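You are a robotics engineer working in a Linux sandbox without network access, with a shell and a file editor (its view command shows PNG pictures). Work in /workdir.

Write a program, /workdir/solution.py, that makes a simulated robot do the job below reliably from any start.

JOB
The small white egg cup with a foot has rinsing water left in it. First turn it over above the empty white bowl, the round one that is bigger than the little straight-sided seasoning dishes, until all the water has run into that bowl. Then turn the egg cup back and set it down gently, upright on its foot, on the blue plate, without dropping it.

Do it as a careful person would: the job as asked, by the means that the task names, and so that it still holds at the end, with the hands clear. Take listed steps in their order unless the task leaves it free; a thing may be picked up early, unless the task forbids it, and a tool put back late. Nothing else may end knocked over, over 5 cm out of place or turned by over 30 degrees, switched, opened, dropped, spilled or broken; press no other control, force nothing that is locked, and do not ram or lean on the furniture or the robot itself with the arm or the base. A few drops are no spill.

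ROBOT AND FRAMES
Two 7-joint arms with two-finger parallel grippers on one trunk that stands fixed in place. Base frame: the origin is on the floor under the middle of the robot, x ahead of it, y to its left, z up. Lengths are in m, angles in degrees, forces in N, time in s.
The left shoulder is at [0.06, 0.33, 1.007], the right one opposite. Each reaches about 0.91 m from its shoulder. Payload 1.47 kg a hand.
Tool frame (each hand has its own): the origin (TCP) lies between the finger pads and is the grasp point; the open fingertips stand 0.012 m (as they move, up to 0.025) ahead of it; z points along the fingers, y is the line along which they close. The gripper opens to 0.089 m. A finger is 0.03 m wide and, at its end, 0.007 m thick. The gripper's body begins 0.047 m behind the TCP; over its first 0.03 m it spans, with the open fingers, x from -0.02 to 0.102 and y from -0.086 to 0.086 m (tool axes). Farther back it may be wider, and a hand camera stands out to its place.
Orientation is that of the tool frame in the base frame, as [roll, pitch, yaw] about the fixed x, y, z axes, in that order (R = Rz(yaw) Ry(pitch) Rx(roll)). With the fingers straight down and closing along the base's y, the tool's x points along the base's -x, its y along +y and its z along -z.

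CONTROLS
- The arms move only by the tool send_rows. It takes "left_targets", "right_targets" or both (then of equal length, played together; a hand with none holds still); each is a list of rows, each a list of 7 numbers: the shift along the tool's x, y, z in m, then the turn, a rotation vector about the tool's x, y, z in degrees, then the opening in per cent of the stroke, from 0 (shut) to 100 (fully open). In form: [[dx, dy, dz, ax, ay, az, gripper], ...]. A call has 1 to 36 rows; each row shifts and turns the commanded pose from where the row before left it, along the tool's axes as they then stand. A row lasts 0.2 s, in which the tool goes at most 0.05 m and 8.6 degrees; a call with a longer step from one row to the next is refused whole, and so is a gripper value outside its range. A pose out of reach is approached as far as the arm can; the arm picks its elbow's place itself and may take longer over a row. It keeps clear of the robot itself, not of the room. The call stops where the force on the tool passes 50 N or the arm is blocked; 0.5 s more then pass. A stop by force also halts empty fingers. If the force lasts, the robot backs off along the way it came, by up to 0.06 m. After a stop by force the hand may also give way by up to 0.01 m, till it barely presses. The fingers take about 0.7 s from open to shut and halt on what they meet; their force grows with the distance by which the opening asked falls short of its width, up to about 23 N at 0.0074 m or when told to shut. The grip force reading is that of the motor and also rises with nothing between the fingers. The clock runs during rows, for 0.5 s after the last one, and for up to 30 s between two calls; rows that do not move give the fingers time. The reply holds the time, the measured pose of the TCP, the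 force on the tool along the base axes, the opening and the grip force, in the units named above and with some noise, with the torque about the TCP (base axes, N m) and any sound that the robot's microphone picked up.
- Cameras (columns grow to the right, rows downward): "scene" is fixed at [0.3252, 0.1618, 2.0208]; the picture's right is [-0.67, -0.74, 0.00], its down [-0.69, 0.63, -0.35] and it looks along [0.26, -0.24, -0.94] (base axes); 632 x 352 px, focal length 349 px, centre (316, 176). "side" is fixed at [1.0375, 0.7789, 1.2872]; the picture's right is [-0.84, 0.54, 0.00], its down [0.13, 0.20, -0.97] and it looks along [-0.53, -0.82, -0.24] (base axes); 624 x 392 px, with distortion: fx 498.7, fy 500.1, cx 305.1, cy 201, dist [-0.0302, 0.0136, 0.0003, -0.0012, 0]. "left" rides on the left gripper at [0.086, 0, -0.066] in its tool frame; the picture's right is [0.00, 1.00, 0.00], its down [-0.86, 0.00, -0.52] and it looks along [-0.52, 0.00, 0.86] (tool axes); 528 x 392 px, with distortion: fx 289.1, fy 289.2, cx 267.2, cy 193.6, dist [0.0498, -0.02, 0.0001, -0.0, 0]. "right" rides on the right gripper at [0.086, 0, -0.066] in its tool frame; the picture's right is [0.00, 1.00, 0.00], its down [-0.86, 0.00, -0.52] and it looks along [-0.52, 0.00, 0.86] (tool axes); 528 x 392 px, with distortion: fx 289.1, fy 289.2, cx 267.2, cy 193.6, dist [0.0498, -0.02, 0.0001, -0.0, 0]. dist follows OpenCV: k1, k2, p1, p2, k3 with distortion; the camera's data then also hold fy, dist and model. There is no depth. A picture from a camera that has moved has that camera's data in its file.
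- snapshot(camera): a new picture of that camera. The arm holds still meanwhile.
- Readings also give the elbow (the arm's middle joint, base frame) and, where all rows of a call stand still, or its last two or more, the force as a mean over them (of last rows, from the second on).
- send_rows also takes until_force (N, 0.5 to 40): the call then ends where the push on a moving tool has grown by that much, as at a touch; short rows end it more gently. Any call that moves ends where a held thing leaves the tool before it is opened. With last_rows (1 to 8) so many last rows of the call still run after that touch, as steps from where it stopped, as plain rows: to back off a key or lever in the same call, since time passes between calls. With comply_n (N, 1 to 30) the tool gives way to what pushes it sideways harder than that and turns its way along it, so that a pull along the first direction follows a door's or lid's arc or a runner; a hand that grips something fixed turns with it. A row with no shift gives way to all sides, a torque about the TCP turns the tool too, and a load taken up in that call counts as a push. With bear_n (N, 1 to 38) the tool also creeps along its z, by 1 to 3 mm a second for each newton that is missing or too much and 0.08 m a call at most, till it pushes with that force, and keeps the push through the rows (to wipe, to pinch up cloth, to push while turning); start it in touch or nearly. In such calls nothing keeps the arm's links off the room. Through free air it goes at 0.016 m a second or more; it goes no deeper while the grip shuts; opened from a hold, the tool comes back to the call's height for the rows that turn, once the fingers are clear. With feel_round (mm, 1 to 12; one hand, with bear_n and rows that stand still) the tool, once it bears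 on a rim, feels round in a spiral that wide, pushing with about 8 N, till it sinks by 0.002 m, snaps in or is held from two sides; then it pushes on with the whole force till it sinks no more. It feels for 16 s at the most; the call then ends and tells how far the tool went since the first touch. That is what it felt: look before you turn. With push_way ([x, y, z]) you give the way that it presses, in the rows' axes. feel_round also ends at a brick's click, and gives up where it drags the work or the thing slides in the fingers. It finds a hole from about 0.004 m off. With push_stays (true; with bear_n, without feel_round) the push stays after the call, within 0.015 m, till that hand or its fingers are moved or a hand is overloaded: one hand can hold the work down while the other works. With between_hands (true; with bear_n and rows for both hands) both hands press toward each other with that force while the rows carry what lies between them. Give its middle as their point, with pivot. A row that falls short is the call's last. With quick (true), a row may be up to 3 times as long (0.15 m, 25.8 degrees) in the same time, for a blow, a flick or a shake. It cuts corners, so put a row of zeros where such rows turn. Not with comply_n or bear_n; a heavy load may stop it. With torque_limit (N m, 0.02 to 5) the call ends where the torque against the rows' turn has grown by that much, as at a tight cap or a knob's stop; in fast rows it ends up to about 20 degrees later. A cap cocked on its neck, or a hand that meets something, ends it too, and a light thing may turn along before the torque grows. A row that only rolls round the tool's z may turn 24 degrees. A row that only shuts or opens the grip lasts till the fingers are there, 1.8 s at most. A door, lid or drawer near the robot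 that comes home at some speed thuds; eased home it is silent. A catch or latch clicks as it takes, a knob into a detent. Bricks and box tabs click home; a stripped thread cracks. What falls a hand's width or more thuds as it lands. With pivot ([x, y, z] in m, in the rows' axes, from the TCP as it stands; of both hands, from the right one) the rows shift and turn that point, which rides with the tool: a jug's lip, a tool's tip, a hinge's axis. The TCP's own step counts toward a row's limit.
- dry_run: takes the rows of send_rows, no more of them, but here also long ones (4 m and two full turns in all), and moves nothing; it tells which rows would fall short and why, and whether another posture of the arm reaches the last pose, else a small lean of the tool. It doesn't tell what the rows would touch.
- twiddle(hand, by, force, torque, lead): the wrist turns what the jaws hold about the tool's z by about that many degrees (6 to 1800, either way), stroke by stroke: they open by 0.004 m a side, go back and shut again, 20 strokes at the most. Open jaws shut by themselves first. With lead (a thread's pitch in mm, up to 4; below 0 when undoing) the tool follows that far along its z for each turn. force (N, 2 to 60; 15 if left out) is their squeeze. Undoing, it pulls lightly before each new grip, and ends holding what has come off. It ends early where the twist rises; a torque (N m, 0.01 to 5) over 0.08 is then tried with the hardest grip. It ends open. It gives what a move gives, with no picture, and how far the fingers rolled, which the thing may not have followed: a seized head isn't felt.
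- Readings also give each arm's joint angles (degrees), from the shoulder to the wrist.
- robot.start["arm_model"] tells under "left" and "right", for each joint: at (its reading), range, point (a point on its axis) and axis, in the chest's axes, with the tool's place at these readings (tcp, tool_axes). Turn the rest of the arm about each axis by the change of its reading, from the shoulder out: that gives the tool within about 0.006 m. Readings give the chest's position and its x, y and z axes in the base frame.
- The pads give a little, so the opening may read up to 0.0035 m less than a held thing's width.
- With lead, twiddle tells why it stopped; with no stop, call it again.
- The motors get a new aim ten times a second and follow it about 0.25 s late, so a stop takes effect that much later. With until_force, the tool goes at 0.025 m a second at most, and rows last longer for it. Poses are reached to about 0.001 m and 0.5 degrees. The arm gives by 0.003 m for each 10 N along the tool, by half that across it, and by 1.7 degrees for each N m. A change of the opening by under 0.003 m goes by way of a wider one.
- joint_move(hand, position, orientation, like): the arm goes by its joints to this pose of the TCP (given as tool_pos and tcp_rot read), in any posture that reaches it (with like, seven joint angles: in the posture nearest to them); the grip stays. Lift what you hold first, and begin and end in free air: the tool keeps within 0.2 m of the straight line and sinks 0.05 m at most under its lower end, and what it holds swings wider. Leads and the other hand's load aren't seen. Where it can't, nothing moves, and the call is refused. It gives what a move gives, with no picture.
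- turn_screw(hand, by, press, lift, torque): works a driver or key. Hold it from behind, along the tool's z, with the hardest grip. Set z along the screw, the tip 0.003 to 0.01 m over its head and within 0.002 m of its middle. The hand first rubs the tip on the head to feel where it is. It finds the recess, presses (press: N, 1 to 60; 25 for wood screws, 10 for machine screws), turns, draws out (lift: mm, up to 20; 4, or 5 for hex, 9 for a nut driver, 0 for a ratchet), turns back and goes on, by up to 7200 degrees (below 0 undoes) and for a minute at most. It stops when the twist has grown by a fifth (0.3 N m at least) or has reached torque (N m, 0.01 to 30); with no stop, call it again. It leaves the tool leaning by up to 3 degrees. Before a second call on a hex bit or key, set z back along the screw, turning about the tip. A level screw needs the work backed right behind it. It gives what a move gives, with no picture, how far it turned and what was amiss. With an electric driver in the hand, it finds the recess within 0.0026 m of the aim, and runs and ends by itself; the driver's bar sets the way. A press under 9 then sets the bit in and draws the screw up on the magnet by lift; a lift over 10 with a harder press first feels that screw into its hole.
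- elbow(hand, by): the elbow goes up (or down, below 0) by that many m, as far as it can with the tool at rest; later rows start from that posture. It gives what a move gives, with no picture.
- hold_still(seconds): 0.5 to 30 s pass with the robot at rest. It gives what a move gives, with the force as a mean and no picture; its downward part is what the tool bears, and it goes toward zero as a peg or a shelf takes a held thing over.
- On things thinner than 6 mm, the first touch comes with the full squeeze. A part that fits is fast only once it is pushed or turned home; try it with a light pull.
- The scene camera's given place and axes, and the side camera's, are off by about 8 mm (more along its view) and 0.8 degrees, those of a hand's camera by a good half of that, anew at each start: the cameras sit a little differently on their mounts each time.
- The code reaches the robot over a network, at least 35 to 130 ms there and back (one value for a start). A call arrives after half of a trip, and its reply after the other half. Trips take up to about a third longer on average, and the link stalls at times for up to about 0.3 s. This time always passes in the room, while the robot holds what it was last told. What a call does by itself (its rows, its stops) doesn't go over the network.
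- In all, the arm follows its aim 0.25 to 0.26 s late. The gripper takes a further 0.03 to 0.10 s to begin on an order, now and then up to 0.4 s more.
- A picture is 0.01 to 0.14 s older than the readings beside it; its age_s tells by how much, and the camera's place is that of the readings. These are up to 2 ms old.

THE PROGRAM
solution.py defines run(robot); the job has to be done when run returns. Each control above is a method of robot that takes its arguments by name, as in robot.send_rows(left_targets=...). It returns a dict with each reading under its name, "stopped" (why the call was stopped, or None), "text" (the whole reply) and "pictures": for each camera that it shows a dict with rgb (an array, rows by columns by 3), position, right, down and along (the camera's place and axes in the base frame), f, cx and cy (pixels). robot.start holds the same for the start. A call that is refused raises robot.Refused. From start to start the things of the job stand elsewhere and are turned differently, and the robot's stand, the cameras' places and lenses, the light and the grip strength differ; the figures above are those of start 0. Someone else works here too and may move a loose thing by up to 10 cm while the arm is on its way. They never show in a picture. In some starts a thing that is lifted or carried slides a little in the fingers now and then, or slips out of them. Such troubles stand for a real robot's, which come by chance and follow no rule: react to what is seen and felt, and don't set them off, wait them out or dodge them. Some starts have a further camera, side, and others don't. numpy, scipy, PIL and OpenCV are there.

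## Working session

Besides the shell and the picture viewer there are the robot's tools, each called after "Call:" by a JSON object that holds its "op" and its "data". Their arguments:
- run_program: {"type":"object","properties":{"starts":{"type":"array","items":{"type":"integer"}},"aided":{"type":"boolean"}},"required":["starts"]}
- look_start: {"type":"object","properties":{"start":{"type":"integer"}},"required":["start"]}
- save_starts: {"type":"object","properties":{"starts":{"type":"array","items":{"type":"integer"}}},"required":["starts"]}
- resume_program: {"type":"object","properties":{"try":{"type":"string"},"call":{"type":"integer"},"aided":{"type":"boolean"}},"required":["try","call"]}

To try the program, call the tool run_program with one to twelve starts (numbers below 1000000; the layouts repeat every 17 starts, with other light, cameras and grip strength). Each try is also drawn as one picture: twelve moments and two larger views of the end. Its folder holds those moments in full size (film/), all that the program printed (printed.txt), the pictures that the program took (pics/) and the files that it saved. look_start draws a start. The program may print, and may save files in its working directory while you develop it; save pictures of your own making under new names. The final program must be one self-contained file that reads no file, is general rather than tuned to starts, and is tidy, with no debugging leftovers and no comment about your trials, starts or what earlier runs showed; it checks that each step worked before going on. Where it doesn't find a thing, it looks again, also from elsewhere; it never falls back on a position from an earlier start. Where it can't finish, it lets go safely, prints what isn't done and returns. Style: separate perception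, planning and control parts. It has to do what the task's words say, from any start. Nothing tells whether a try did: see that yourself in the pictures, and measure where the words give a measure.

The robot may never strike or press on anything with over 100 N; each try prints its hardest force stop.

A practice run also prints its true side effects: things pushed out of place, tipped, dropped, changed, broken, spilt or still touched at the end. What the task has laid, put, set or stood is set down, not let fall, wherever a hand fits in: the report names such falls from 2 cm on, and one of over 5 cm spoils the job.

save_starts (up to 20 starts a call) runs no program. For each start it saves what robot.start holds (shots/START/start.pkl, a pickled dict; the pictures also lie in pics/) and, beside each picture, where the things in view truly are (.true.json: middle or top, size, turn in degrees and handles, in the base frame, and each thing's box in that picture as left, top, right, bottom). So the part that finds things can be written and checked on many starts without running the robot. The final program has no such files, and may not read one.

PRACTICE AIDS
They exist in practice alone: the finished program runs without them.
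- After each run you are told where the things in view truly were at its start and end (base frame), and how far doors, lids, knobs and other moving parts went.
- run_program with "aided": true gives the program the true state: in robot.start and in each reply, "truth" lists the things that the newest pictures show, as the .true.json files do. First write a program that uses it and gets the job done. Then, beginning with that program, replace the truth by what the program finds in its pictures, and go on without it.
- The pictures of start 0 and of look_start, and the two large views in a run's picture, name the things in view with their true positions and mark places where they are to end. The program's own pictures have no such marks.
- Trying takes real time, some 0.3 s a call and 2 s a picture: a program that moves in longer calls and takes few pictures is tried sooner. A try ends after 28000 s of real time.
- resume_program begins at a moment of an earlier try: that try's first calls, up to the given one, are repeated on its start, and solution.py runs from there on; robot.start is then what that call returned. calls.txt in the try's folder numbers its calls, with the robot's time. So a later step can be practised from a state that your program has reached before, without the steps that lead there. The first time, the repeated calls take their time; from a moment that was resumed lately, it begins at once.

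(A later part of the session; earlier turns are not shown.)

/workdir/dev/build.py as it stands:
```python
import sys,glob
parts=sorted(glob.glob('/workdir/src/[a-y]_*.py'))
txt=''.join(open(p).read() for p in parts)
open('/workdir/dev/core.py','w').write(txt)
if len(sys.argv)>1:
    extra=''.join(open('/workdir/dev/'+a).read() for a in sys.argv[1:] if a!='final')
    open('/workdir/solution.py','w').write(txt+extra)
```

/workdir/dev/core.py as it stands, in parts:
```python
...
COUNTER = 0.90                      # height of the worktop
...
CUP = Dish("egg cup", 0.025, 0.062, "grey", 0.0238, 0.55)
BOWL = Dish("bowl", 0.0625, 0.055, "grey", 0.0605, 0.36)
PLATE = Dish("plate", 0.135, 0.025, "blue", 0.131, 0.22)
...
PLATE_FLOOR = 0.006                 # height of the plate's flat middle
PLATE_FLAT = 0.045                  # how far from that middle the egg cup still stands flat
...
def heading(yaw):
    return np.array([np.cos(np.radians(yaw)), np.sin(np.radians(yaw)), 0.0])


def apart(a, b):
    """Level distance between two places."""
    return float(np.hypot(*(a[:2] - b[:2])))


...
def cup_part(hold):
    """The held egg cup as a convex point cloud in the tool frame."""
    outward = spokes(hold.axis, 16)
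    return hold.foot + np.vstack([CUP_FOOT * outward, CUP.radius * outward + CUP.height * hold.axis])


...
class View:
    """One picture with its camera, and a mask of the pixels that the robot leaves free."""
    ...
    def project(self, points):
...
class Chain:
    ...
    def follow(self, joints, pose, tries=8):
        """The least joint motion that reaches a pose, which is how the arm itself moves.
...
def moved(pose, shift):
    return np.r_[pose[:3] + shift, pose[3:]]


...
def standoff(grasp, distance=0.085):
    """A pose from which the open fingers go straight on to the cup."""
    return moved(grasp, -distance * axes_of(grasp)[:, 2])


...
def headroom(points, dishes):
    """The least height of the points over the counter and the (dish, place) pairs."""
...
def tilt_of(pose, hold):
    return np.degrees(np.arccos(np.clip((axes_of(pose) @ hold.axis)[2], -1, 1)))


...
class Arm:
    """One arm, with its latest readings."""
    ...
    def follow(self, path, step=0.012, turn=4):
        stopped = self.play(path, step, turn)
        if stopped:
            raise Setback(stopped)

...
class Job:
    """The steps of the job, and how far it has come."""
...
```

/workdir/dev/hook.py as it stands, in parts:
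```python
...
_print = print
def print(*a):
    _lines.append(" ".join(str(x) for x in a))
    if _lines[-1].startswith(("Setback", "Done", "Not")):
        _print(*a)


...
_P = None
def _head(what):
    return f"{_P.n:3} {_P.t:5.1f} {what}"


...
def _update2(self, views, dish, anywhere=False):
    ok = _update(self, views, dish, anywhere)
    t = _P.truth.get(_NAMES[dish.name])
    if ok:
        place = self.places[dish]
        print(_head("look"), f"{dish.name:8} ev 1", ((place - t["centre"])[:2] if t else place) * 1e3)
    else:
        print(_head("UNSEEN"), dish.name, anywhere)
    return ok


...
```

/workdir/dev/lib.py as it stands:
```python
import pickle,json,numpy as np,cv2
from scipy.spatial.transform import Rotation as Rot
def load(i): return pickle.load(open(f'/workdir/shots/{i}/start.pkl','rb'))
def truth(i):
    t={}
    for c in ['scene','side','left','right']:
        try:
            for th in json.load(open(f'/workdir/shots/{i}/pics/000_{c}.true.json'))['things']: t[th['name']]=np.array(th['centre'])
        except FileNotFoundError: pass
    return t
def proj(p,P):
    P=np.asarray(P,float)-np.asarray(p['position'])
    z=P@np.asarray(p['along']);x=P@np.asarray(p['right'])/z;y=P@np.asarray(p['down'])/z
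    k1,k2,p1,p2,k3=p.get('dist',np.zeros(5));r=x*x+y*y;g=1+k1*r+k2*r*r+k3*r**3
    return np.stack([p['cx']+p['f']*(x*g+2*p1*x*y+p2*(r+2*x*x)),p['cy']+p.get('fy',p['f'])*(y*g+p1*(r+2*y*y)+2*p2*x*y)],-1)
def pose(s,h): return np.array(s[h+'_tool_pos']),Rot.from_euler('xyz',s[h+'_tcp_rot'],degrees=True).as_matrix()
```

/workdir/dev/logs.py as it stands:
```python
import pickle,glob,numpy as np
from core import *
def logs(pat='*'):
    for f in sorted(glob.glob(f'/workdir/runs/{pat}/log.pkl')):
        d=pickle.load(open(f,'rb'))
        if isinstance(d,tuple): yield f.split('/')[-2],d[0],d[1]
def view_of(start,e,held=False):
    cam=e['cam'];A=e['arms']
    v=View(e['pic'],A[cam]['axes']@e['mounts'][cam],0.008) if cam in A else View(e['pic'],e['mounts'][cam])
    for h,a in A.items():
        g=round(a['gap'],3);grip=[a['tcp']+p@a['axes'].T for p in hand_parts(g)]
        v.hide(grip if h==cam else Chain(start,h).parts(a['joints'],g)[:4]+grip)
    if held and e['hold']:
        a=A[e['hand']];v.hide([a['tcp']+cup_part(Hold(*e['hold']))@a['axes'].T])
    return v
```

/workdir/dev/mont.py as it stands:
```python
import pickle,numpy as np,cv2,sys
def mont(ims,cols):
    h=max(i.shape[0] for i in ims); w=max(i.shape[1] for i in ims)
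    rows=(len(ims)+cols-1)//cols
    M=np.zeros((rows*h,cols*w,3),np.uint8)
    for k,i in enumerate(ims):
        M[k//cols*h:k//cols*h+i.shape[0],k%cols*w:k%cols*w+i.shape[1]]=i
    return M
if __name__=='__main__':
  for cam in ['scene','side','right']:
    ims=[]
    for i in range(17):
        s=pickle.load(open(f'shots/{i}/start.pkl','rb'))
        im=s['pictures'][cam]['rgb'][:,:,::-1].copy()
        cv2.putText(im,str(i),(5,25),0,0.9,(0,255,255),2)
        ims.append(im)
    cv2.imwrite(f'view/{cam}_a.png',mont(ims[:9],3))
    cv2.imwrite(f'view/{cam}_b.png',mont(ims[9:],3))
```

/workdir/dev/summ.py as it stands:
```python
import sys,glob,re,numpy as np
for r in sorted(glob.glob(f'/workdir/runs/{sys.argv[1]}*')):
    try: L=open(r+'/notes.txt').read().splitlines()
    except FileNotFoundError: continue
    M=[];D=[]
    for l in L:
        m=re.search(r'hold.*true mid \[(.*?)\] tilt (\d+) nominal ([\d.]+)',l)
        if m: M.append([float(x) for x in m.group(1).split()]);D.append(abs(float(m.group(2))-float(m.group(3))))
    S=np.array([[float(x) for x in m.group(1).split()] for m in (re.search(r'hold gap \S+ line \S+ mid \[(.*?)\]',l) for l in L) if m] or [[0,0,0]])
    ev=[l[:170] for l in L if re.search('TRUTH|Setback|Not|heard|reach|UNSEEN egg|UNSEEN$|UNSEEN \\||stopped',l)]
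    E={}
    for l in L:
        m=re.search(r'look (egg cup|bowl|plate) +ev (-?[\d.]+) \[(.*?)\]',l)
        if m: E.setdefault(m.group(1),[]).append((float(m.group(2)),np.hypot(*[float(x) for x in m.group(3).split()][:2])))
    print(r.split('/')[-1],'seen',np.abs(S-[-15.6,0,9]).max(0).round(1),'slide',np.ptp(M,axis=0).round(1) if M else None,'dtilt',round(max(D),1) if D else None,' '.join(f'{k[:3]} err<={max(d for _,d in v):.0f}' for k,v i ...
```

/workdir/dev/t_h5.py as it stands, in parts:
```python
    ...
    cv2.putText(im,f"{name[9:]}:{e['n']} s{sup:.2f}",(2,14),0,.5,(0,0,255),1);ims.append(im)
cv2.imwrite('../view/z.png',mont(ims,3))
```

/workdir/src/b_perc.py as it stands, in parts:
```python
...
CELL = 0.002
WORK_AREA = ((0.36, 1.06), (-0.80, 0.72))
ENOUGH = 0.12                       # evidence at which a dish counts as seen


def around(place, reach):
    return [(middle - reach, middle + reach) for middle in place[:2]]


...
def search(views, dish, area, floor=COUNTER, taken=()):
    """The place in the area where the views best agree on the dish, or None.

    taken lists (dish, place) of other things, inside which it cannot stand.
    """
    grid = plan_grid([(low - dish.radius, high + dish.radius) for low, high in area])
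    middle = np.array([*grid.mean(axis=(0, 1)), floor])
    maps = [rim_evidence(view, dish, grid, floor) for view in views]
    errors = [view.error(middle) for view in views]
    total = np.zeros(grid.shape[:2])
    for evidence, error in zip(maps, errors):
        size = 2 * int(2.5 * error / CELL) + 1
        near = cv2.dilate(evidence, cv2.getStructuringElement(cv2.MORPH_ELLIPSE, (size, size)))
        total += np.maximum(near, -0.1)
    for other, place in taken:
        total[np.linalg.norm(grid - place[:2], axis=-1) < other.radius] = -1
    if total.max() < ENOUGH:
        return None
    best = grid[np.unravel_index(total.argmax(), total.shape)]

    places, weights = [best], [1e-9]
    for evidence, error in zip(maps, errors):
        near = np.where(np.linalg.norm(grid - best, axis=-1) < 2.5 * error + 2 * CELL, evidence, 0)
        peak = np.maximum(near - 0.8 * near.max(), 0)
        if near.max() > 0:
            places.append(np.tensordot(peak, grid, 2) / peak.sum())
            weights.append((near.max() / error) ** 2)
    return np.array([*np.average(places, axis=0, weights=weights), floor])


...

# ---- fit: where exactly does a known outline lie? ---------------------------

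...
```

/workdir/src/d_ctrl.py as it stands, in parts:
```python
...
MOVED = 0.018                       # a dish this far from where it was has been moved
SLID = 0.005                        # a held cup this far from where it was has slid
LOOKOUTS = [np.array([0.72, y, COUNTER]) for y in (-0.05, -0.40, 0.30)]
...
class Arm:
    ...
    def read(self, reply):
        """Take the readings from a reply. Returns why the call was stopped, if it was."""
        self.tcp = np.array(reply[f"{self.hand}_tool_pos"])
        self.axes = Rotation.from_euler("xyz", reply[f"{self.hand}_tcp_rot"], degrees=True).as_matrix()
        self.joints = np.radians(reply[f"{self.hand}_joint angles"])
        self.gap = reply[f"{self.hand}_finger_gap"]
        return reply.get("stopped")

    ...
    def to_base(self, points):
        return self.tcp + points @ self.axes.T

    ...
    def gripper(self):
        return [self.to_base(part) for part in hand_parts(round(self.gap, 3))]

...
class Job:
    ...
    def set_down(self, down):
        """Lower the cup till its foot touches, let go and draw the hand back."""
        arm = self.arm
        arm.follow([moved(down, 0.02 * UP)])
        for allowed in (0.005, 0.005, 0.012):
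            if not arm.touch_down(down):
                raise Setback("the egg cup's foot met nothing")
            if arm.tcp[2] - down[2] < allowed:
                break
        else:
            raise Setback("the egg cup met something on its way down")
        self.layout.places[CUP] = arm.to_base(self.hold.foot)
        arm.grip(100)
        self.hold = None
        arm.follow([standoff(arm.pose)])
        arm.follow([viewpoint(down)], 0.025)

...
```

```bash
cd /workdir && python3 - <<'E'
p='src/b_perc.py';s=open(p).read()
s=s.replace('''ENOUGH = 0.12                       # evidence at which a dish counts as seen
''','''ENOUGH = 0.12                       # evidence at which a dish counts as seen

# Where a dish was seen, and by about how much that may be off.
Sighting = namedtuple("Sighting", "place error")
''')
s=s.replace('''    """The place in the area where the views best agree on the dish, or None.
''','''    """The Sighting of the dish in the area on which the views best agree, or None.
''')
old=s[s.index('    places, weights = [best], [1e-9]'):s.index('# ---- fit: where exactly')]
new='''    votes, weights = [(*best, max(errors))], [1e-9]
    for evidence, error in zip(maps, errors):
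        near = np.where(np.linalg.norm(grid - best, axis=-1) < 2.5 * error + 2 * CELL, evidence, 0)
        peak = np.maximum(near - 0.8 * near.max(), 0)
        if near.max() > 0:
            votes.append((*np.tensordot(peak, grid, 2) / peak.sum(), error))
            weights.append((near.max() / error) ** 2)
    x, y, error = np.average(votes, axis=0, weights=weights)
    return Sighting(np.array([x, y, floor]), error)


class Layout:
    """Where the three dishes stand, as last seen."""

    def __init__(self):
        self.places, self.errors = {}, {}

    def obstacles(self):
        return [(dish, place) for dish, place in self.places.items() if dish is not CUP]

    def on_plate(self, place):
        return PLATE in self.places and apart(place, self.places[PLATE]) < PLATE_FLAT

    def expect(self, dish, place):
        """Note where a dish should now be, until it is seen again."""
        self.places[dish], self.errors[dish] = place, np.inf

    def update(self, views, dish, anywhere=False):
        """Search the views near the dish's last place, or anywhere. Returns whether it was seen.

        A rough sighting that agrees with a much finer one leaves the finer one standing.
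        """
        last = self.places.get(dish)
        area = WORK_AREA if anywhere or last is None else around(last, 0.13)
        taken = [(other, place) for other, place in self.obstacles()
                 if (other is BOWL if dish is CUP else other is not dish)]
        seen = search(views, dish, area, taken=taken)
        if seen and dish is CUP and self.on_plate(seen.place):
            seen = search(views, dish, around(seen.place, 0.02), COUNTER + PLATE_FLOOR)
        if seen and (last is None or seen.error < 1.5 * self.errors[dish]
                     or apart(seen.place, last) > 2.5 * seen.error):
            self.places[dish], self.errors[dish] = seen
        return seen is not None

    def offset_of(self, view):
        """The shift of a fixed camera that makes it agree with the known places."""
        pairs = [(place, search([view], dish, around(place, 0.04))) for dish, place in self.places.items()]
        offsets = [place - seen.place for place, seen in pairs if seen]
        return np.mean(offsets, axis=0) if offsets else np.zeros(3)


'''
s=s.replace(old,new);open(p,'w').write(s)
p='src/d_ctrl.py';s=open(p).read()
assert s.count("self.layout.places[CUP] = arm.to_base(self.hold.foot)")==2
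s=s.replace("self.layout.places[CUP] = arm.to_base(self.hold.foot)","self.layout.expect(CUP, arm.to_base(self.hold.foot))")
open(p,'w').write(s)
p='dev/hook.py';s=open(p).read()
s=s.replace('''f"{dish.name:8} ev 1",''','''f"{dish.name:8} ev {self.errors[dish]*1e3:.1f}",''')
open(p,'w').write(s)
E
python3 dev/build.py && cd dev && cat > t_replay.py <<'E'
# replay the logged looks through Layout.update; report the error against truth
from logs import *
import sys
np.set_printoptions(precision=1,suppress=True,linewidth=200)
N={CUP:'egg cup',BOWL:'dip bowl',PLATE:'dinner plate'}
for name,start,L in logs(sys.argv[1]):
    lay=Layout();out={BOWL:[],PLATE:[]}
    for k,e in enumerate(L):
        if e['cam']!='scene': continue
        grp=[x for x in L[k-1:k+2] if abs(x['n']-e['n'])<=1]
        V=[view_of(start,x,True) for x in grp]
        for d in (PLATE,BOWL):
            if d not in lay.places: lay.expect(d,e['places'][d.name])
            ok=lay.update(V,d)
            out[d].append(f"{apart(lay.places[d],np.array(e['truth'][N[d]]['centre']))*1e3:.0f}/{lay.errors[d]*1e3:.0f}{'' if ok else '!'}")
    print(name,'bowl',*out[BOWL],'| plate',*out[PLATE])
E
python3 t_replay.py '014*'
```

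```text
014_start168 bowl 3/5 3/5 5/6 9/9 9/9 9/9 1/3 1/4 1/4 1/4 1/4 1/4 1/4 1/4 1/4 | plate 11/14 11/14 11/14 11/14 11/14 11/14 11/14 11/14 3/8 3/8 3/8 3/8 3/8 2/4 1/5
014_start185 bowl 1/6 2/8 2/8 2/8 0/3 1/4 1/4 1/4 1/4 1/4 1/4 1/4 1/4 | plate 7/16 7/16 8/16 7/16 8/16 7/16 3/8 3/8 3/8 3/8 3/8 2/4 3/5
014_start219 bowl 4/7 7/11 9/12 9/12 2/4 2/5 2/5 2/5 2/5 2/5 2/5 2/5 2/5 | plate 7/16 6/16 6/16 6/16 6/16 6/16 4/7 4/7 4/7 4/7 4/7 0/3 1/4
014_start236 bowl 3/5 3/6 3/7 2/6 2/3 2/3 2/3 2/3 2/3 2/3 2/3 2/3 2/3 | plate 10/13 11/13 10/13 11/13 11/13 11/13 6/10 10/12 11/13 11/13 10/13 0/4 2/5
014_start253 bowl 1/7 1/7 1/7 1/7 1/4 2/4 2/4 2/4 2/4 2/4 2/4 2/4 2/4 | plate 5/15 5/15 5/15 5/15 4/15 5/15 3/7 3/7 3/7 3/7 3/7 1/3 1/5
014_start270 bowl 1/7 1/7 1/7 1/7 1/4 1/4 1/4 1/4 1/4 1/4 1/4 1/4 1/4 1/4 1/4 1/4 | plate 2/16 2/16 2/16 2/16 2/16 2/16 2/8 2/8 2/8 2/8 3/9 3/9 3/9 2/12 2/4 2/5
014_start287 bowl 1/6 1/6 1/6 1/6 1/4 1/5 1/5 1/5 1/5 1/5 1/5 1/5 1/5 | plate 5/16 5/16 5/16 5/16 5/16 5/16 1/7 1/7 1/7 1/7 1/7 3/3 1/4
014_start304 bowl 1/5 1/5 1/5 1/5 1/3 2/3 2/3 2/3 2/3 2/3 2/3 2/3 2/3 2/3 2/3 2/3 | plate 12/12 12/12 12/12 12/12 12/12 12/12 3/8 11/12 12/12 11/12 9/10 10/11 12/12 12/12 2/4 2/5
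014_start321 bowl 1/6 1/6 1/6 1/6 1/3 1/4 1/4 1/4 1/4 1/4 1/4 1/4 1/4 | plate 9/16 9/16 9/16 9/16 9/16 9/16 3/8 3/8 3/8 3/8 3/8 2/3 2/5
014_start8 bowl 3/6 3/4 3/4 2/4 1/4 1/4 1/4 1/4 | plate 1/11 1/12 2/12 1/12 1/12 1/12 1/4 2/5
```

```bash
cd /workdir/dev && python3 - <<'E'
import lib
for i in range(17):
    T=lib.truth(i);print(i,[list(T[n][:2]) for n in ('egg cup','dip bowl','dinner plate')])
E
cat > faults.py <<'E'


# ---- practice-only faults in the program's own beliefs ----
import lib_faults as _lf
E
cat > faults.py <<'E'


# ---- practice-only faults in the program's own beliefs ----
_FAULTS = FAULT_TABLE
_run1 = run


def run(robot):
    c = [t["centre"] for t in robot.start["truth"] if t["name"] == "dinner plate"][0]
    key = min(_FAULTS, key=lambda k: np.hypot(k[0] - c[0], k[1] - c[1]))
    faults = _FAULTS[key].split()
    _print("faults", faults)
    if "noside" in faults:
        robot.start["pictures"].pop("side", None)
    state = {}
    look, update, pick, pour, onplate = Job.look, Layout.update, Job.pick, Job.pour, Job.set_on_plate

    def look2(self, *dishes, **kw):
        ok = look(self, *dishes, **kw)
        for name, d, pair, shift in (("bowl", BOWL, (PLATE, BOWL), [0.03, -0.07, 0]), ("plate", PLATE, (BOWL, PLATE), [-0.04, -0.07, 0])):
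            if name in faults and dishes == pair and not state.get(name):
                state[name] = 1
                self.layout.places[d] = self.layout.places[d] + shift
        return ok
    Job.look = look2

    def update2(self, views, dish, anywhere=False):
        tag = "unseen-" + dish.name.split()[-1]
        state[tag] = state.get(tag, 0) + 1
        if tag in faults and state[tag] <= 2:
            return False
        if "lost-" + dish.name.split()[-1] in faults and _P.job.hold:
            return False
        return update(self, views, dish, anywhere)
    Layout.update = update2

    grip = Arm.grip

    def grip2(self, opening):
        for tag, d in (("high", [0, 0, 0.007]), ("short", -0.008 * heading(self.pose[3]))):
            if opening == 0 and tag in faults and not state.get(tag):
                state[tag] = 1
                self.follow([moved(self.pose, np.array(d))])
        if opening == 0 and "miss" in faults and not state.get("miss"):
            state["miss"] = 1
            self.follow([standoff(self.pose, 0.06)])
        grip(self, opening)
    Arm.grip = grip2
    try:
        _run1(robot)
    finally:
        Job.look, Layout.update, Arm.grip = look, update, grip
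E
cat > mkfault.py <<'E'
import sys,lib,subprocess
tab={}
for a in sys.argv[1:]:
    n,f=a.split(':');tab[tuple(float(x) for x in lib.truth(int(n)%17)['dinner plate'][:2])]=f.replace(',',' ')
open('/workdir/dev/faults_.py','w').write(open('/workdir/dev/faults.py').read().replace('FAULT_TABLE',repr(tab)))
subprocess.run(['python3','/workdir/dev/build.py','hook.py','faults_.py'])
E
python3 mkfault.py 1:noside,bowl 2:noside,plate 3:unseen-cup 4:noside,unseen-bowl 5:unseen-plate 6:noside,high 7:short 9:miss 10:lost-bowl 11:lost-plate
```

```text
0 [[np.float64(0.654), np.float64(-0.078)], [np.float64(0.692), np.float64(-0.36)], [np.float64(0.665), np.float64(0.244)]]
1 [[np.float64(0.635), np.float64(-0.12)], [np.float64(0.715), np.float64(0.025)], [np.float64(0.72), np.float64(0.305)]]
2 [[np.float64(0.681), np.float64(-0.048)], [np.float64(0.638), np.float64(-0.204)], [np.float64(0.661), np.float64(0.244)]]
3 [[np.float64(0.588), np.float64(-0.056)], [np.float64(0.584), np.float64(-0.243)], [np.float64(0.601), np.float64(0.294)]]
4 [[np.float64(0.73), np.float64(-0.08)], [np.float64(0.578), np.float64(-0.205)], [np.float64(0.609), np.float64(0.238)]]
5 [[np.float64(0.801), np.float64(-0.038)], [np.float64(0.646), np.float64(-0.289)], [np.float64(0.71), np.float64(0.16)]]
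6 [[np.float64(0.584), np.float64(-0.214)], [np.float64(0.729), np.float64(-0.157)], [np.float64(0.682), np.float64(0.304)]]
7 [[np.float64(0.563), np.float64(-0.144)], [np.float64(0.646), np.float64(-0.403)], [np.float64(0.601), np.float64(0.16)]]
8 [[np.float64(0.601), np.float64(-0.071)], [np.float64(0.653), np.float64(-0.212)], [np.float64(0.656), np.float64(0.279)]]
9 [[np.float64(0.588), np.float64(0.049)], [np.float64(0.655), np.float64(-0.293)], [np.float64(0.71), np.float64(0.26)]]
10 [[np.float64(0.663), np.float64(-0.184)], [np.float64(0.745), np.float64(-0.456)], [np.float64(0.738), np.float64(0.067)]]
11 [[np.float64(0.659), np.float64(-0.055)], [np.float64(0.67), np.float64(-0.436)], [np.float64(0.664), np.float64(0.228)]]
12 [[np.float64(0.63), np.float64(-0.065)], [np.float64(0.724), np.float64(-0.379)], [np.float64(0.672), np.float64(0.142)]]
13 [[np.float64(0.721), np.float64(-0.056)], [np.float64(0.709), np.float64(-0.228)], [np.float64(0.655), np.float64(0.323)]]
14 [[np.float64(0.75), np.float64(-0.012)], [np.float64(0.67), np.float64(-0.369)], [np.float64(0.667), np.float64(0.244)]]
15 [[np.float64(0.819), np.float64(-0.182)], [np.float64(0.759), np.float64(-0.347)], [np.float64(0.744), np.float64(0.337)]]
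16 [[np.float64(0.717), np.float64(-0.087)], [np.float64(0.73), np.float64(-0.416)], [np.float64(0.76), np.float64(0.21)]]
```

Call:
{"op": "run_program", "data": {"starts": [511,512,513,514,515,516,517,519,520,521], "aided": true}}

```text
start 511: the program ran to its end; ended at 74 s after 56 calls; force stops 0; side effects: none; picture: runs/015_start511/film.png
truly, at the start (base frame, m): egg cup middle [0.635, -0.12, 0.931], turned 154.0 degrees; dip bowl middle [0.715, 0.025, 0.927], turned -171.0 degrees; dinner plate middle [0.72, 0.305, 0.912], turned 1.0 degrees
truly, at the end (base frame, m): egg cup middle [0.721, 0.304, 0.937], turned 175.0 degrees; dip bowl middle [0.715, 0.025, 0.927], turned -171.0 degrees; dinner plate middle [0.72, 0.305, 0.912], turned 1.0 degrees; kitchen scale tare button middle [0.934, 0.36, 0.919], slid to -0.0 (shut 0.0, open 0.002)
truly, parts that move: top drawer slides from 0 (shut) to 475 (open) mm: 0 at the start, 0 to 0 on the way, 0 at the end; kitchen scale tare button slides from 0 (shut) to 2 (open) mm: -0 at the start, -0 to -0 on the way, -0 at the end
faults ['noside', 'bowl']
Setback: the bowl isn't where it was.
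Done: the egg cup is emptied into the bowl and stands on the plate.

start 512: the program ran to its end; ended at 74 s after 54 calls; force stops 0; side effects: none; picture: runs/015_start512/film.png
truly, at the start (base frame, m): egg cup middle [0.681, -0.048, 0.931], turned 72.0 degrees; dip bowl middle [0.638, -0.204, 0.927], turned -123.0 degrees; dinner plate middle [0.661, 0.244, 0.912], turned 85.0 degrees
truly, at the end (base frame, m): egg cup middle [0.661, 0.243, 0.937], turned 121.0 degrees; dip bowl middle [0.638, -0.204, 0.927], turned -123.0 degrees; dinner plate middle [0.661, 0.244, 0.912], turned 85.0 degrees; kitchen scale tare button middle [0.884, 0.31, 0.919], slid to -0.0 (shut 0.0, open 0.002)
truly, parts that move: kitchen scale tare button slides from 0 (shut) to 2 (open) mm: -0 at the start, -0 to -0 on the way, -0 at the end; top drawer slides from 0 (shut) to 475 (open) mm: 0 at the start, 0 to 0 on the way, 0 at the end
faults ['noside', 'plate']
Setback: the plate isn't where it was.
Done: the egg cup is emptied into the bowl and stands on the plate.

start 513: the program ran to its end; ended at 75 s after 62 calls; force stops 0; side effects: none; picture: runs/015_start513/film.png
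truly, at the start (base frame, m): egg cup middle [0.588, -0.056, 0.931], turned -89.0 degrees; dip bowl middle [0.584, -0.243, 0.927], turned -94.0 degrees; dinner plate middle [0.601, 0.294, 0.912], turned -176.0 degrees
truly, at the end (base frame, m): egg cup middle [0.6, 0.293, 0.937], turned -71.0 degrees; dip bowl middle [0.584, -0.243, 0.927], turned -94.0 degrees; dinner plate middle [0.601, 0.294, 0.912], turned -176.0 degrees; kitchen scale tare button middle [0.834, 0.26, 0.919], slid to -0.0 (shut 0.0, open 0.002)
truly, parts that move: kitchen scale tare button slides from 0 (shut) to 2 (open) mm: -0 at the start, -0 to -0 on the way, -0 at the end; top drawer slides from 0 (shut) to 475 (open) mm: 0 at the start, 0 to 0 on the way, 0 at the end
faults ['unseen-cup']
Done: the egg cup is emptied into the bowl and stands on the plate.

start 514: the program ran to its end; ended at 77 s after 52 calls; force stops 0; side effects: none; picture: runs/015_start514/film.png
truly, at the start (base frame, m): egg cup middle [0.73, -0.08, 0.931], turned 43.0 degrees; dip bowl middle [0.578, -0.205, 0.927], turned 169.0 degrees; dinner plate middle [0.609, 0.238, 0.912], turned 3.0 degrees
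truly, at the end (base frame, m): egg cup middle [0.612, 0.239, 0.937], turned 51.0 degrees; dip bowl middle [0.578, -0.205, 0.927], turned 169.0 degrees; dinner plate middle [0.609, 0.238, 0.912], turned 3.0 degrees; kitchen scale tare button middle [0.834, 0.31, 0.919], slid to -0.0 (shut 0.0, open 0.002)
truly, parts that move: kitchen scale tare button slides from 0 (shut) to 2 (open) mm: -0 at the start, -0 to -0 on the way, -0 at the end
faults ['noside', 'unseen-bowl']
Done: the egg cup is emptied into the bowl and stands on the plate.

start 515: the program ran to its end; ended at 74 s after 60 calls; force stops 0; side effects: none; picture: runs/015_start515/film.png
truly, at the start (base frame, m): egg cup middle [0.801, -0.038, 0.931], turned -119.0 degrees; dip bowl middle [0.646, -0.289, 0.927], turned -22.0 degrees; dinner plate middle [0.71, 0.16, 0.912], turned -90.0 degrees
truly, at the end (base frame, m): egg cup middle [0.712, 0.161, 0.937], turned -117.0 degrees; dip bowl middle [0.646, -0.289, 0.927], turned -22.0 degrees; dinner plate middle [0.71, 0.16, 0.912], turned -90.0 degrees; kitchen scale tare button middle [0.884, 0.26, 0.919], slid to -0.0 (shut 0.0, open 0.002); roasted tomato middle [0.94, -0.048, 0.925], turned -20.0 degrees; spoon middle [0.94, 0.075, 0.909], turned -2.0 degrees; tongs middle [0.986, 0.185, 0.915], turned 2.0 degrees
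truly, parts that move: kitchen scale tare button slides from 0 (shut) to 2 (open) mm: -0 at the start, -0 to -0 on the way, -0 at the end; top drawer slides from 0 (shut) to 475 (open) mm: 0 at the start, 0 to 0 on the way, 0 at the end
faults ['unseen-plate']
Done: the egg cup is emptied into the bowl and stands on the plate.

start 516: the program ran to its end; ended at 71 s after 47 calls; force stops 0; side effects: none; picture: runs/015_start516/film.png
truly, at the start (base frame, m): egg cup middle [0.584, -0.214, 0.931], turned -103.0 degrees; dip bowl middle [0.729, -0.157, 0.927], turned 155.0 degrees; dinner plate middle [0.682, 0.304, 0.912], turned 82.0 degrees
truly, at the end (base frame, m): egg cup middle [0.681, 0.305, 0.937], turned -25.0 degrees; dip bowl middle [0.729, -0.157, 0.927], turned 155.0 degrees; dinner plate middle [0.682, 0.304, 0.912], turned 82.0 degrees; kitchen scale tare button middle [0.884, 0.31, 0.919], slid to -0.0 (shut 0.0, open 0.002)
truly, parts that move: top drawer slides from 0 (shut) to 475 (open) mm: 0 at the start, 0 to 0 on the way, 0 at the end; second drawer slides from 0 (shut) to 475 (open) mm: 0 at the start, 0 to 0 on the way, 0 at the end; kitchen scale tare button slides from 0 (shut) to 2 (open) mm: -0 at the start, -0 to -0 on the way, -0 at the end
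faults ['noside', 'high']
Setback: the egg cup has slid in the fingers.
Done: the egg cup is emptied into the bowl and stands on the plate.

start 517: the program ran to its end; ended at 78 s after 56 calls; force stops 0; side effects: none; picture: runs/015_start517/film.png
truly, at the start (base frame, m): egg cup middle [0.563, -0.144, 0.931], turned 98.0 degrees; dip bowl middle [0.646, -0.403, 0.927], turned 162.0 degrees; dinner plate middle [0.601, 0.16, 0.912], turned -92.0 degrees
truly, at the end (base frame, m): egg cup middle [0.598, 0.158, 0.937], turned 150.0 degrees; dip bowl middle [0.646, -0.403, 0.927], turned 162.0 degrees; dinner plate middle [0.601, 0.16, 0.912], turned -92.0 degrees
truly, parts that move: top drawer slides from 0 (shut) to 475 (open) mm: 0 at the start, 0 to 0 on the way, 0 at the end; second drawer slides from 0 (shut) to 475 (open) mm: 0 at the start, 0 to 0 on the way, 0 at the end; kitchen scale tare button slides from 0 (shut) to 2 (open) mm: -0 at the start, -0 to -0 on the way, -0 at the end; left cupboard door turns from 0 (shut) to 108 (open) degrees: 0 at the start, 0 to 0 on the way, 0 at the end
faults ['short']
Setback: the egg cup has slid in the fingers.
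Done: the egg cup is emptied into the bowl and stands on the plate.

start 519: the program ran to its end; ended at 91 s after 75 calls; force stops 0; side effects: none; picture: runs/015_start519/film.png
truly, at the start (base frame, m): egg cup middle [0.588, 0.049, 0.931], turned 10.0 degrees; dip bowl middle [0.655, -0.293, 0.927], turned 169.0 degrees; dinner plate middle [0.71, 0.26, 0.912], turned -90.0 degrees
truly, at the end (base frame, m): egg cup middle [0.71, 0.262, 0.937], turned 17.0 degrees; dip bowl middle [0.655, -0.293, 0.927], turned 169.0 degrees; dinner plate middle [0.71, 0.26, 0.912], turned -90.0 degrees; kitchen scale tare button middle [0.884, 0.36, 0.919], slid to -0.0 (shut 0.0, open 0.002); roasted tomato middle [0.94, 0.052, 0.925], turned -20.0 degrees; spoon middle [0.94, 0.175, 0.909], turned -2.0 degrees; tongs middle [0.986, 0.285, 0.915], turned 2.0 degrees; roasted tomato middle [0.942, -0.012, 0.925], turned 35.0 degrees; side plate middle [0.96, 0.02, 0.91], turned -90.0 degrees
truly, parts that move: kitchen scale tare button slides from 0 (shut) to 2 (open) mm: -0 at the start, -0 to -0 on the way, -0 at the end; top drawer slides from 0 (shut) to 475 (open) mm: 0 at the start, 0 to 0 on the way, 0 at the end; second drawer slides from 0 (shut) to 475 (open) mm: 0 at the start, 0 to 0 on the way, 0 at the end
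faults ['miss']
Setback: the egg cup isn't in the fingers.
Done: the egg cup is emptied into the bowl and stands on the plate.

start 520: the program ran to its end; ended at 77 s after 54 calls; force stops 0; side effects: none; picture: runs/015_start520/film.png
truly, at the start (base frame, m): egg cup middle [0.663, -0.184, 0.931], turned 92.0 degrees; dip bowl middle [0.745, -0.456, 0.927], turned -105.0 degrees; dinner plate middle [0.738, 0.067, 0.912], turned 86.0 degrees
truly, at the end (base frame, m): egg cup middle [0.679, -0.121, 0.931], turned 66.0 degrees; dip bowl middle [0.745, -0.456, 0.927], turned -105.0 degrees; dinner plate middle [0.738, 0.067, 0.912], turned 86.0 degrees
truly, parts that move: top drawer slides from 0 (shut) to 475 (open) mm: 0 at the start, 0 to 0 on the way, 0 at the end; second drawer slides from 0 (shut) to 475 (open) mm: 0 at the start, 0 to 0 on the way, 0 at the end; kitchen scale tare button slides from 0 (shut) to 2 (open) mm: -0 at the start, -0 to -0 on the way, -0 at the end
faults ['lost-bowl']
Setback: the egg cup has slid in the fingers.
Not done, as the bowl isn't standing anywhere in sight: the water isn't in the bowl; the egg cup isn't standing on the plate.

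start 521: the program ran to its end; ended at 115 s after 74 calls; force stops 0; side effects: none; picture: runs/015_start521/film.png
truly, at the start (base frame, m): egg cup middle [0.659, -0.055, 0.931], turned -144.0 degrees; dip bowl middle [0.67, -0.436, 0.927], turned 30.0 degrees; dinner plate middle [0.664, 0.228, 0.912], turned 101.0 degrees
truly, at the end (base frame, m): egg cup middle [0.662, 0.005, 0.931], turned -168.0 degrees; dip bowl middle [0.67, -0.436, 0.927], turned 31.0 degrees; dinner plate middle [0.664, 0.228, 0.912], turned 101.0 degrees; roasted tomato middle [0.94, -0.048, 0.925], turned -20.0 degrees
truly, parts that move: kitchen scale tare button slides from 0 (shut) to 2 (open) mm: -0 at the start, -0 to -0 on the way, -0 at the end; top drawer slides from 0 (shut) to 475 (open) mm: 0 at the start, 0 to 0 on the way, 0 at the end; second drawer slides from 0 (shut) to 475 (open) mm: 0 at the start, 0 to 0 on the way, 0 at the end
faults ['lost-plate']
Setback: the plate isn't in sight.
Not done, as the plate isn't standing anywhere in sight: the egg cup isn't standing on the plate.
```

```bash
cd /workdir && python3 dev/summ.py 015 | cut -c1-150; cat runs/015_start520/notes.txt; grep -v look runs/015_start516/notes.txt; grep -v look runs/015_start517/notes.txt; grep -h "dip bowl" -A6 shots/11/pics/*scene.true.json | head -30
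```

```text
015_start511 seen [2.8 0.9 2. ] slide [1.1 1.3 0.6] dtilt 0.7 pla err<=4 bow err<=2 egg err<=2 
    Setback: the bowl isn't where it was.
015_start512 seen [0.7 0.3 1.1] slide [0.7 0.9 0.7] dtilt 0.9 pla err<=2 bow err<=2 egg err<=3 
    Setback: the plate isn't where it was.
015_start513 seen [3.2 0.4 1.2] slide [1.  0.7 0.7] dtilt 1.0 pla err<=4 bow err<=2 egg err<=1
015_start514 seen [0.5 0.5 2.2] slide [0.9 0.5 0.4] dtilt 0.4 pla err<=4 egg err<=4 bow err<=6
015_start515 seen [1.4 0.8 2.5] slide [0.6 1.4 1.6] dtilt 0.9 bow err<=3 egg err<=4 pla err<=4
015_start516 seen [6.9 0.8 5.2] slide [0.9 1.6 0.9] dtilt 0.8 pla err<=6 bow err<=5 egg err<=5 
    Setback: the egg cup has slid in the fingers.
015_start517 seen [4.3 0.7 8.9] slide [0.9 1.  1. ] dtilt 0.6 pla err<=2 bow err<=5 egg err<=3 
    Setback: the egg cup has slid in the fingers.
015_start519 seen [1.2 1.  2.8] slide [0.7 0.9 0.7] dtilt 0.9 pla err<=6 bow err<=6 egg err<=4 
    Setback: the egg cup isn't in the fingers.
015_start520 seen [0.8 0.8 5.3] slide [1.2 1.3 0.7] dtilt 0.3 pla err<=5 bow err<=8 egg err<=9 
    Setback: the egg cup has slid in the fingers. 
    Not done, as the bowl isn't standing anywhere in sight: the water isn't in the bowl; the egg cup isn't standing on the plate.
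015_start521 seen [1.7 1.1 1.7] slide [2.  0.7 1.4] dtilt 0.9 pla err<=3 bow err<=6 egg err<=2 
    Setback: the plate isn't in sight. 
    Not done, as the plate isn't standing anywhere in sight: the egg cup isn't standing on the plate.
  0   0.0 look plate    ev 8.2 [-1.5 -5.1]
  0   0.0 look bowl     ev 8.6 [-4.9 -6.2]
  0   0.0 look egg cup  ev 9.3 [-5.4 -7.6]
  6  10.1 look plate    ev 6.7 [1.6 2.6]
  6  10.1 look bowl     ev 6.8 [ 1.2 -0.1]
  6  10.1 look egg cup  ev 4.9 [1.  1.3]
 10  12.8 look plate    ev 8.6 [-0.8 -1.7]
 10  12.8 look bowl     ev 6.8 [ 1.2 -0.1]
 10  12.8 look egg cup  ev 3.3 [0.5 0.1]
 14  14.7 look plate    ev 8.6 [-0.8 -1.9]
 14  14.7 look bowl     ev 6.8 [ 1.2 -0.1]
 14  14.7 look egg cup  ev 3.0 [-0.1 -0.3]
 16  16.7 open gap 88.7 line 0.27 mid [-14.5  -0.7  12.6] | true mid [-14.9  -0.7  11.7] tilt 0 nominal 0.2
 18  18.6 hold gap 47.9 line 0.32 mid [-15.3  -0.3  13.6] | true mid [-15.4  -0.5  12.1] tilt 0 nominal 0.3
 20  21.0 hold gap 47.9 line 0.17 mid [-14.8  -0.2  13.4] | true mid [-15.8  -0.1  12.1] tilt 0 nominal 0.3
 23  21.0 look plate    ev 7.0 [-0.1  0.6]
 25  27.7 hold gap 47.9 line 0.30 mid [-15.1   0.8  14.3] | true mid [-15.    0.8  12.8] tilt 0 nominal 0.2
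Setback: the egg cup has slid in the fingers.
 49  66.8 hold gap 47.9 line 0.20 mid [-14.8   0.4  13.7] | true mid [-14.6  -0.1  12.5] tilt 0 nominal 0.1
 51  71.8 touch True [-0.5 -0.5 -0.7]
Not done, as the bowl isn't standing anywhere in sight: the water isn't in the bowl; the egg cup isn't standing on the plate.
hand right mounts {'scene': array([1.6, 3.3, 0. ]), 'right': array([1.2, 2.6, 1.3]), 'left': array([ 5.7, -0. ,  7.5]), 'side': array([1.3, 7. , 0. ])} t 77.1
 13  17.2 open gap 88.8 line 0.60 mid [-15.9  -0.1  10. ] | true mid [-16.5  -0.2   8.3] tilt 0 nominal 0.1
 16  19.9 hold gap 48.9 line 0.56 mid [-21.9   0.2  13.8] | true mid [-22.3   0.   12.7] tilt 0 nominal 0.1
Setback: the egg cup has slid in the fingers.
 23  26.4 hold gap 48.9 line 0.40 mid [-22.    0.2  13.9] | true mid [-22.6  -0.7  12.2] tilt 0 nominal 0.2
 25  28.6 hold gap 48.9 line 0.22 mid [-21.8   0.3  14. ] | true mid [-22.4   0.4  12.4] tilt 18 nominal 18.4
 34  54.0 hold gap 48.9 line 0.10 mid [-22.5  -0.8  13.3] | true mid [-23.2  -1.2  12.2] tilt 1 nominal 0.3
 38  60.4 hold gap 48.9 line 0.10 mid [-21.8   0.3  14.2] | true mid [-22.5  -0.2  13.1] tilt 1 nominal 0.2
 42  65.7 touch True [-0.5 -0.1 -0.2]
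Done: the egg cup is emptied into the bowl and stands on the plate.
hand right mounts {'scene': array([11.3, -7.4,  0. ]), 'right': array([-8.5,  2.7,  1.9]), 'left': array([ 7.7,  0. , -6.3])} t 71.0
 16  18.9 open gap 88.7 line 0.44 mid [-15.3  -0.   10.8] | true mid [-15.9  -0.8   8.5] tilt 0 nominal 0.1
 19  21.7 hold gap 48.4 line 0.47 mid [-12.6   0.3  17.9] | true mid [-13.2  -0.   15.9] tilt 0 nominal 0.1
Setback: the egg cup has slid in the fingers.
 28  30.6 hold gap 48.4 line 0.38 mid [-13.7   0.3  17.5] | true mid [-13.6   0.1  15. ] tilt 1 nominal 0.4
 30  32.9 hold gap 48.4 line 0.39 mid [-12.1   0.1  16.7] | true mid [-13.1  -0.2  15.3] tilt 18 nominal 18.3
 40  58.5 hold gap 47.9 line 0.09 mid [-13.    0.2  17.7] | true mid [-12.7  -0.7  16. ] tilt 1 nominal 0.4
 45  66.0 hold gap 47.9 line 0.09 mid [-11.3   0.7  17.6] | true mid [-12.9   0.3  15.5] tilt 1 nominal 0.6
 50  71.7 touch True [-1.3 -0.4 -0.4]
Done: the egg cup is emptied into the bowl and stands on the plate.
hand right mounts {'scene': array([4.4, 2.8, 0. ]), 'right': array([-1.6,  1.5,  5.8]), 'left': array([ 3. , -0.8,  1.5]), 'side': array([-1. , -4.1,  0. ])} t 77.6
{"time_s": 0.0, "things": [{"name": "egg cup", "centre": [0.659, -0.055, 0.931], "size": [0.05, 0.05, 0.062], "yaw": -144.0, "tilt": 0, "foot_top_z": [0.9, 0.962], "box": [275, 197, 290, 213]}, {"name": "dip bowl", "centre": [0.67, -0.436, 0.927], "size": [0.125, 0.123, 0.055], "yaw": 30.0, "tilt": 0, "foot_top_z": [0.9, 0.955], "box": [235, 92, 269, 124]}, {"name": "dinner plate", "centre": [0.664, 0.228, 0.912], "size": [0.27, 0.266, 0.025], "yaw": 101.0, "tilt": 0, "foot_top_z": [0.9, 0.925], "box": [265, 246, 346, 331]}]}
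```

```bash
cd /workdir/dev && python3 - <<'E'
from logs import *
for name,start,L in logs():
    b=[(e['n'],e['truth']['dip bowl']['yaw'],tuple(e['truth']['dip bowl']['centre'])) for e in L if 'dip bowl' in e['truth']]
    ch=[(p,q) for p,q in zip(b,b[1:]) if p[1:]!=q[1:]]
    if ch or abs(b[0][2][1]+.436)<.001: print(name,b[0],ch)
E
cat ../runs/015_start521/calls.txt | cut -c1-150 | sed -n 20,48p
```

```text
009_start11 (3, 30.0, (0.67, -0.436, 0.927)) []
009_start6 (3, 155.0, (0.729, -0.157, 0.927)) [((25, 155.0, (0.729, -0.157, 0.927)), (30, 156.0, (0.729, -0.157, 0.927)))]
011_start23 (3, 155.0, (0.729, -0.157, 0.927)) [((25, 155.0, (0.729, -0.157, 0.927)), (30, 156.0, (0.729, -0.157, 0.927)))]
011_start28 (3, 30.0, (0.67, -0.436, 0.927)) []
015_start521 (3, 30.0, (0.67, -0.436, 0.927)) [((30, 30.0, (0.67, -0.436, 0.927)), (37, 31.0, (0.67, -0.436, 0.927)))]
20 23.0 s snapshot
21 23.3 s snapshot
22 23.4 s snapshot
23 23.6 s snapshot
24 31.1 s send_rows
25 31.2 s snapshot
26 33.4 s send_rows
27 33.5 s snapshot
28 33.8 s snapshot
29 34.0 s snapshot
30 34.1 s snapshot
31 42.0 s send_rows
32 43.8 s send_rows
33 46.4 s send_rows
34 49.0 s hold_still
35 56.8 s send_rows
36 59.5 s send_rows
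37 59.6 s snapshot
38 59.9 s snapshot
39 60.0 s snapshot
40 60.1 s snapshot
41 68.1 s send_rows
42 68.2 s snapshot
43 68.5 s snapshot
44 68.7 s snapshot
45 68.8 s snapshot
46 69.6 s send_rows
47 69.7 s snapshot
48 69.9 s snapshot
```

```bash
cd /workdir && sed -i 's/^SLID = 0.005 /SLID = 0.006 /' src/d_ctrl.py && cat > dev/watch.py <<'E'


# ---- practice-only: pictures in the course of the pour ----
_play = Arm.play


def _play2(self, path, step, turn, **options):
    job = _P.job
    if job.hold and len(path) > 3 and tilt_of(path[-1], job.hold) > 60:
        for k in range(0, len(path), 3):
            _play(self, path[k:k + 3], step, turn)
            r = _P.hold_still(seconds=0.5)
            pic = _P.snapshot(camera="side")
            t = _P.truth["dip bowl"]
            pts = np.vstack(self.gripper() + [self.to_base(cup_part(job.hold))])
            print(_head("tilt"), round(tilt_of(self.pose, job.hold)), "force", r[self.hand + "_wrist_force"], "bowl yaw", t["yaw"],
                  "room", round(headroom(pts, [(BOWL, np.array([*t["centre"][:2], COUNTER]))]) * 1e3))
        return None
    return _play(self, path, step, turn, **options)


Arm.play = _play2
E
python3 dev/build.py hook.py watch.py
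```

```text
(no output)
```

Call:
{"op": "run_program", "data": {"starts": [6,521], "aided": true}}

```text
start 6: the program ran to its end; ended at 86 s after 74 calls; force stops 0; side effects: none; picture: runs/016_start6/film.png
truly, at the start (base frame, m): egg cup middle [0.584, -0.214, 0.931], turned -103.0 degrees; dip bowl middle [0.729, -0.157, 0.927], turned 155.0 degrees; dinner plate middle [0.682, 0.304, 0.912], turned 82.0 degrees
truly, at the end (base frame, m): egg cup middle [0.683, 0.302, 0.937], turned -26.0 degrees; dip bowl middle [0.729, -0.157, 0.927], turned 155.0 degrees; dinner plate middle [0.682, 0.304, 0.912], turned 82.0 degrees; kitchen scale tare button middle [0.884, 0.31, 0.919], slid to -0.0 (shut 0.0, open 0.002)
truly, parts that move: top drawer slides from 0 (shut) to 475 (open) mm: 0 at the start, 0 to 0 on the way, 0 at the end; second drawer slides from 0 (shut) to 475 (open) mm: 0 at the start, 0 to 0 on the way, 0 at the end; kitchen scale tare button slides from 0 (shut) to 2 (open) mm: -0 at the start, -0 to -0 on the way, -0 at the end
Done: the egg cup is emptied into the bowl and stands on the plate.

start 521: the program ran to its end; ended at 94 s after 74 calls; force stops 0; side effects: something was spilt; picture: runs/016_start521/film.png
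truly, at the start (base frame, m): egg cup middle [0.659, -0.055, 0.931], turned -144.0 degrees; dip bowl middle [0.67, -0.436, 0.927], turned 30.0 degrees; dinner plate middle [0.664, 0.228, 0.912], turned 101.0 degrees
truly, at the end (base frame, m): egg cup middle [0.663, 0.228, 0.937], turned -155.0 degrees; dip bowl middle [0.67, -0.436, 0.927], turned 31.0 degrees; dinner plate middle [0.664, 0.228, 0.912], turned 101.0 degrees; kitchen scale tare button middle [0.884, 0.26, 0.919], slid to -0.0 (shut 0.0, open 0.002)
truly, parts that move: kitchen scale tare button slides from 0 (shut) to 2 (open) mm: -0 at the start, -0 to -0 on the way, -0 at the end; top drawer slides from 0 (shut) to 475 (open) mm: 0 at the start, 0 to 0 on the way, 0 at the end; second drawer slides from 0 (shut) to 475 (open) mm: 0 at the start, 0 to 0 on the way, 0 at the end
Done: the egg cup is emptied into the bowl and stands on the plate.
```

```bash
cd /workdir && grep tilt\  runs/016_start521/notes.txt | grep force; grep tilt\  runs/016_start6/notes.txt | grep force; cd dev && cat > t_pour.py <<'E'
from logs import *
from mont import mont
import sys
ims=[]
for name,start,L in logs(sys.argv[1]):
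  for e in L:
    if e['cam']!=sys.argv[2] or not int(sys.argv[3])<=e['n']<=int(sys.argv[4]): continue
    v=View(e['pic']);u,w=v.project(np.array(e['truth']['dip bowl']['centre'])+[0,0,.03]).astype(int)
    im=cv2.copyMakeBorder(e['pic']['rgb'][...,::-1],100,100,100,100,0)[w+50:w+150,u+35:u+165]
    im=cv2.resize(im,None,fx=3.5,fy=3.5,interpolation=cv2.INTER_CUBIC)
    cv2.putText(im,f"{name[9:]}:{e['n']} t{e['truth']['egg cup']['tilt']}",(2,14),0,.5,(0,0,255),1);ims.append(im)
cv2.imwrite('../view/z.png',mont(ims,4))
E
python3 t_pour.py 016_start521 side 28 75
```

```text
 33  38.3 tilt 37 force [-0.5, 0.5, -1.1] bowl yaw 30.0 room 16
 36  42.1 tilt 55 force [-0.3, -0.2, -1.1] bowl yaw 31.0 room 17
 39  45.9 tilt 73 force [0.6, -0.4, -0.2] bowl yaw 31.0 room 15
 42  49.1 tilt 92 force [-0.4, 0.1, -0.4] bowl yaw 31.0 room 16
 45  52.1 tilt 110 force [0.5, -0.2, -0.8] bowl yaw 31.0 room 16
 48  55.0 tilt 128 force [-0.2, -0.5, -1.0] bowl yaw 31.0 room 21
 51  57.9 tilt 147 force [-0.4, 0.2, -1.4] bowl yaw 31.0 room 17
 54  60.5 tilt 165 force [-0.4, 0.2, -1.1] bowl yaw 31.0 room 38
 33  33.4 tilt 37 force [0.4, 0.4, -1.4] bowl yaw 155.0 room 16
 36  37.1 tilt 55 force [0.5, -1.0, -0.3] bowl yaw 155.0 room 16
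 39  40.7 tilt 74 force [0.2, 0.0, -0.9] bowl yaw 155.0 room 17
 42  44.1 tilt 92 force [-0.4, -0.7, -0.9] bowl yaw 155.0 room 16
 45  47.0 tilt 110 force [0.8, -0.6, -1.2] bowl yaw 155.0 room 16
 48  49.6 tilt 128 force [0.0, -0.3, -0.5] bowl yaw 155.0 room 21
 51  52.3 tilt 147 force [-0.8, 0.4, 0.1] bowl yaw 155.0 room 16
 54  54.8 tilt 165 force [0.3, 0.1, -0.9] bowl yaw 155.0 room 39
```

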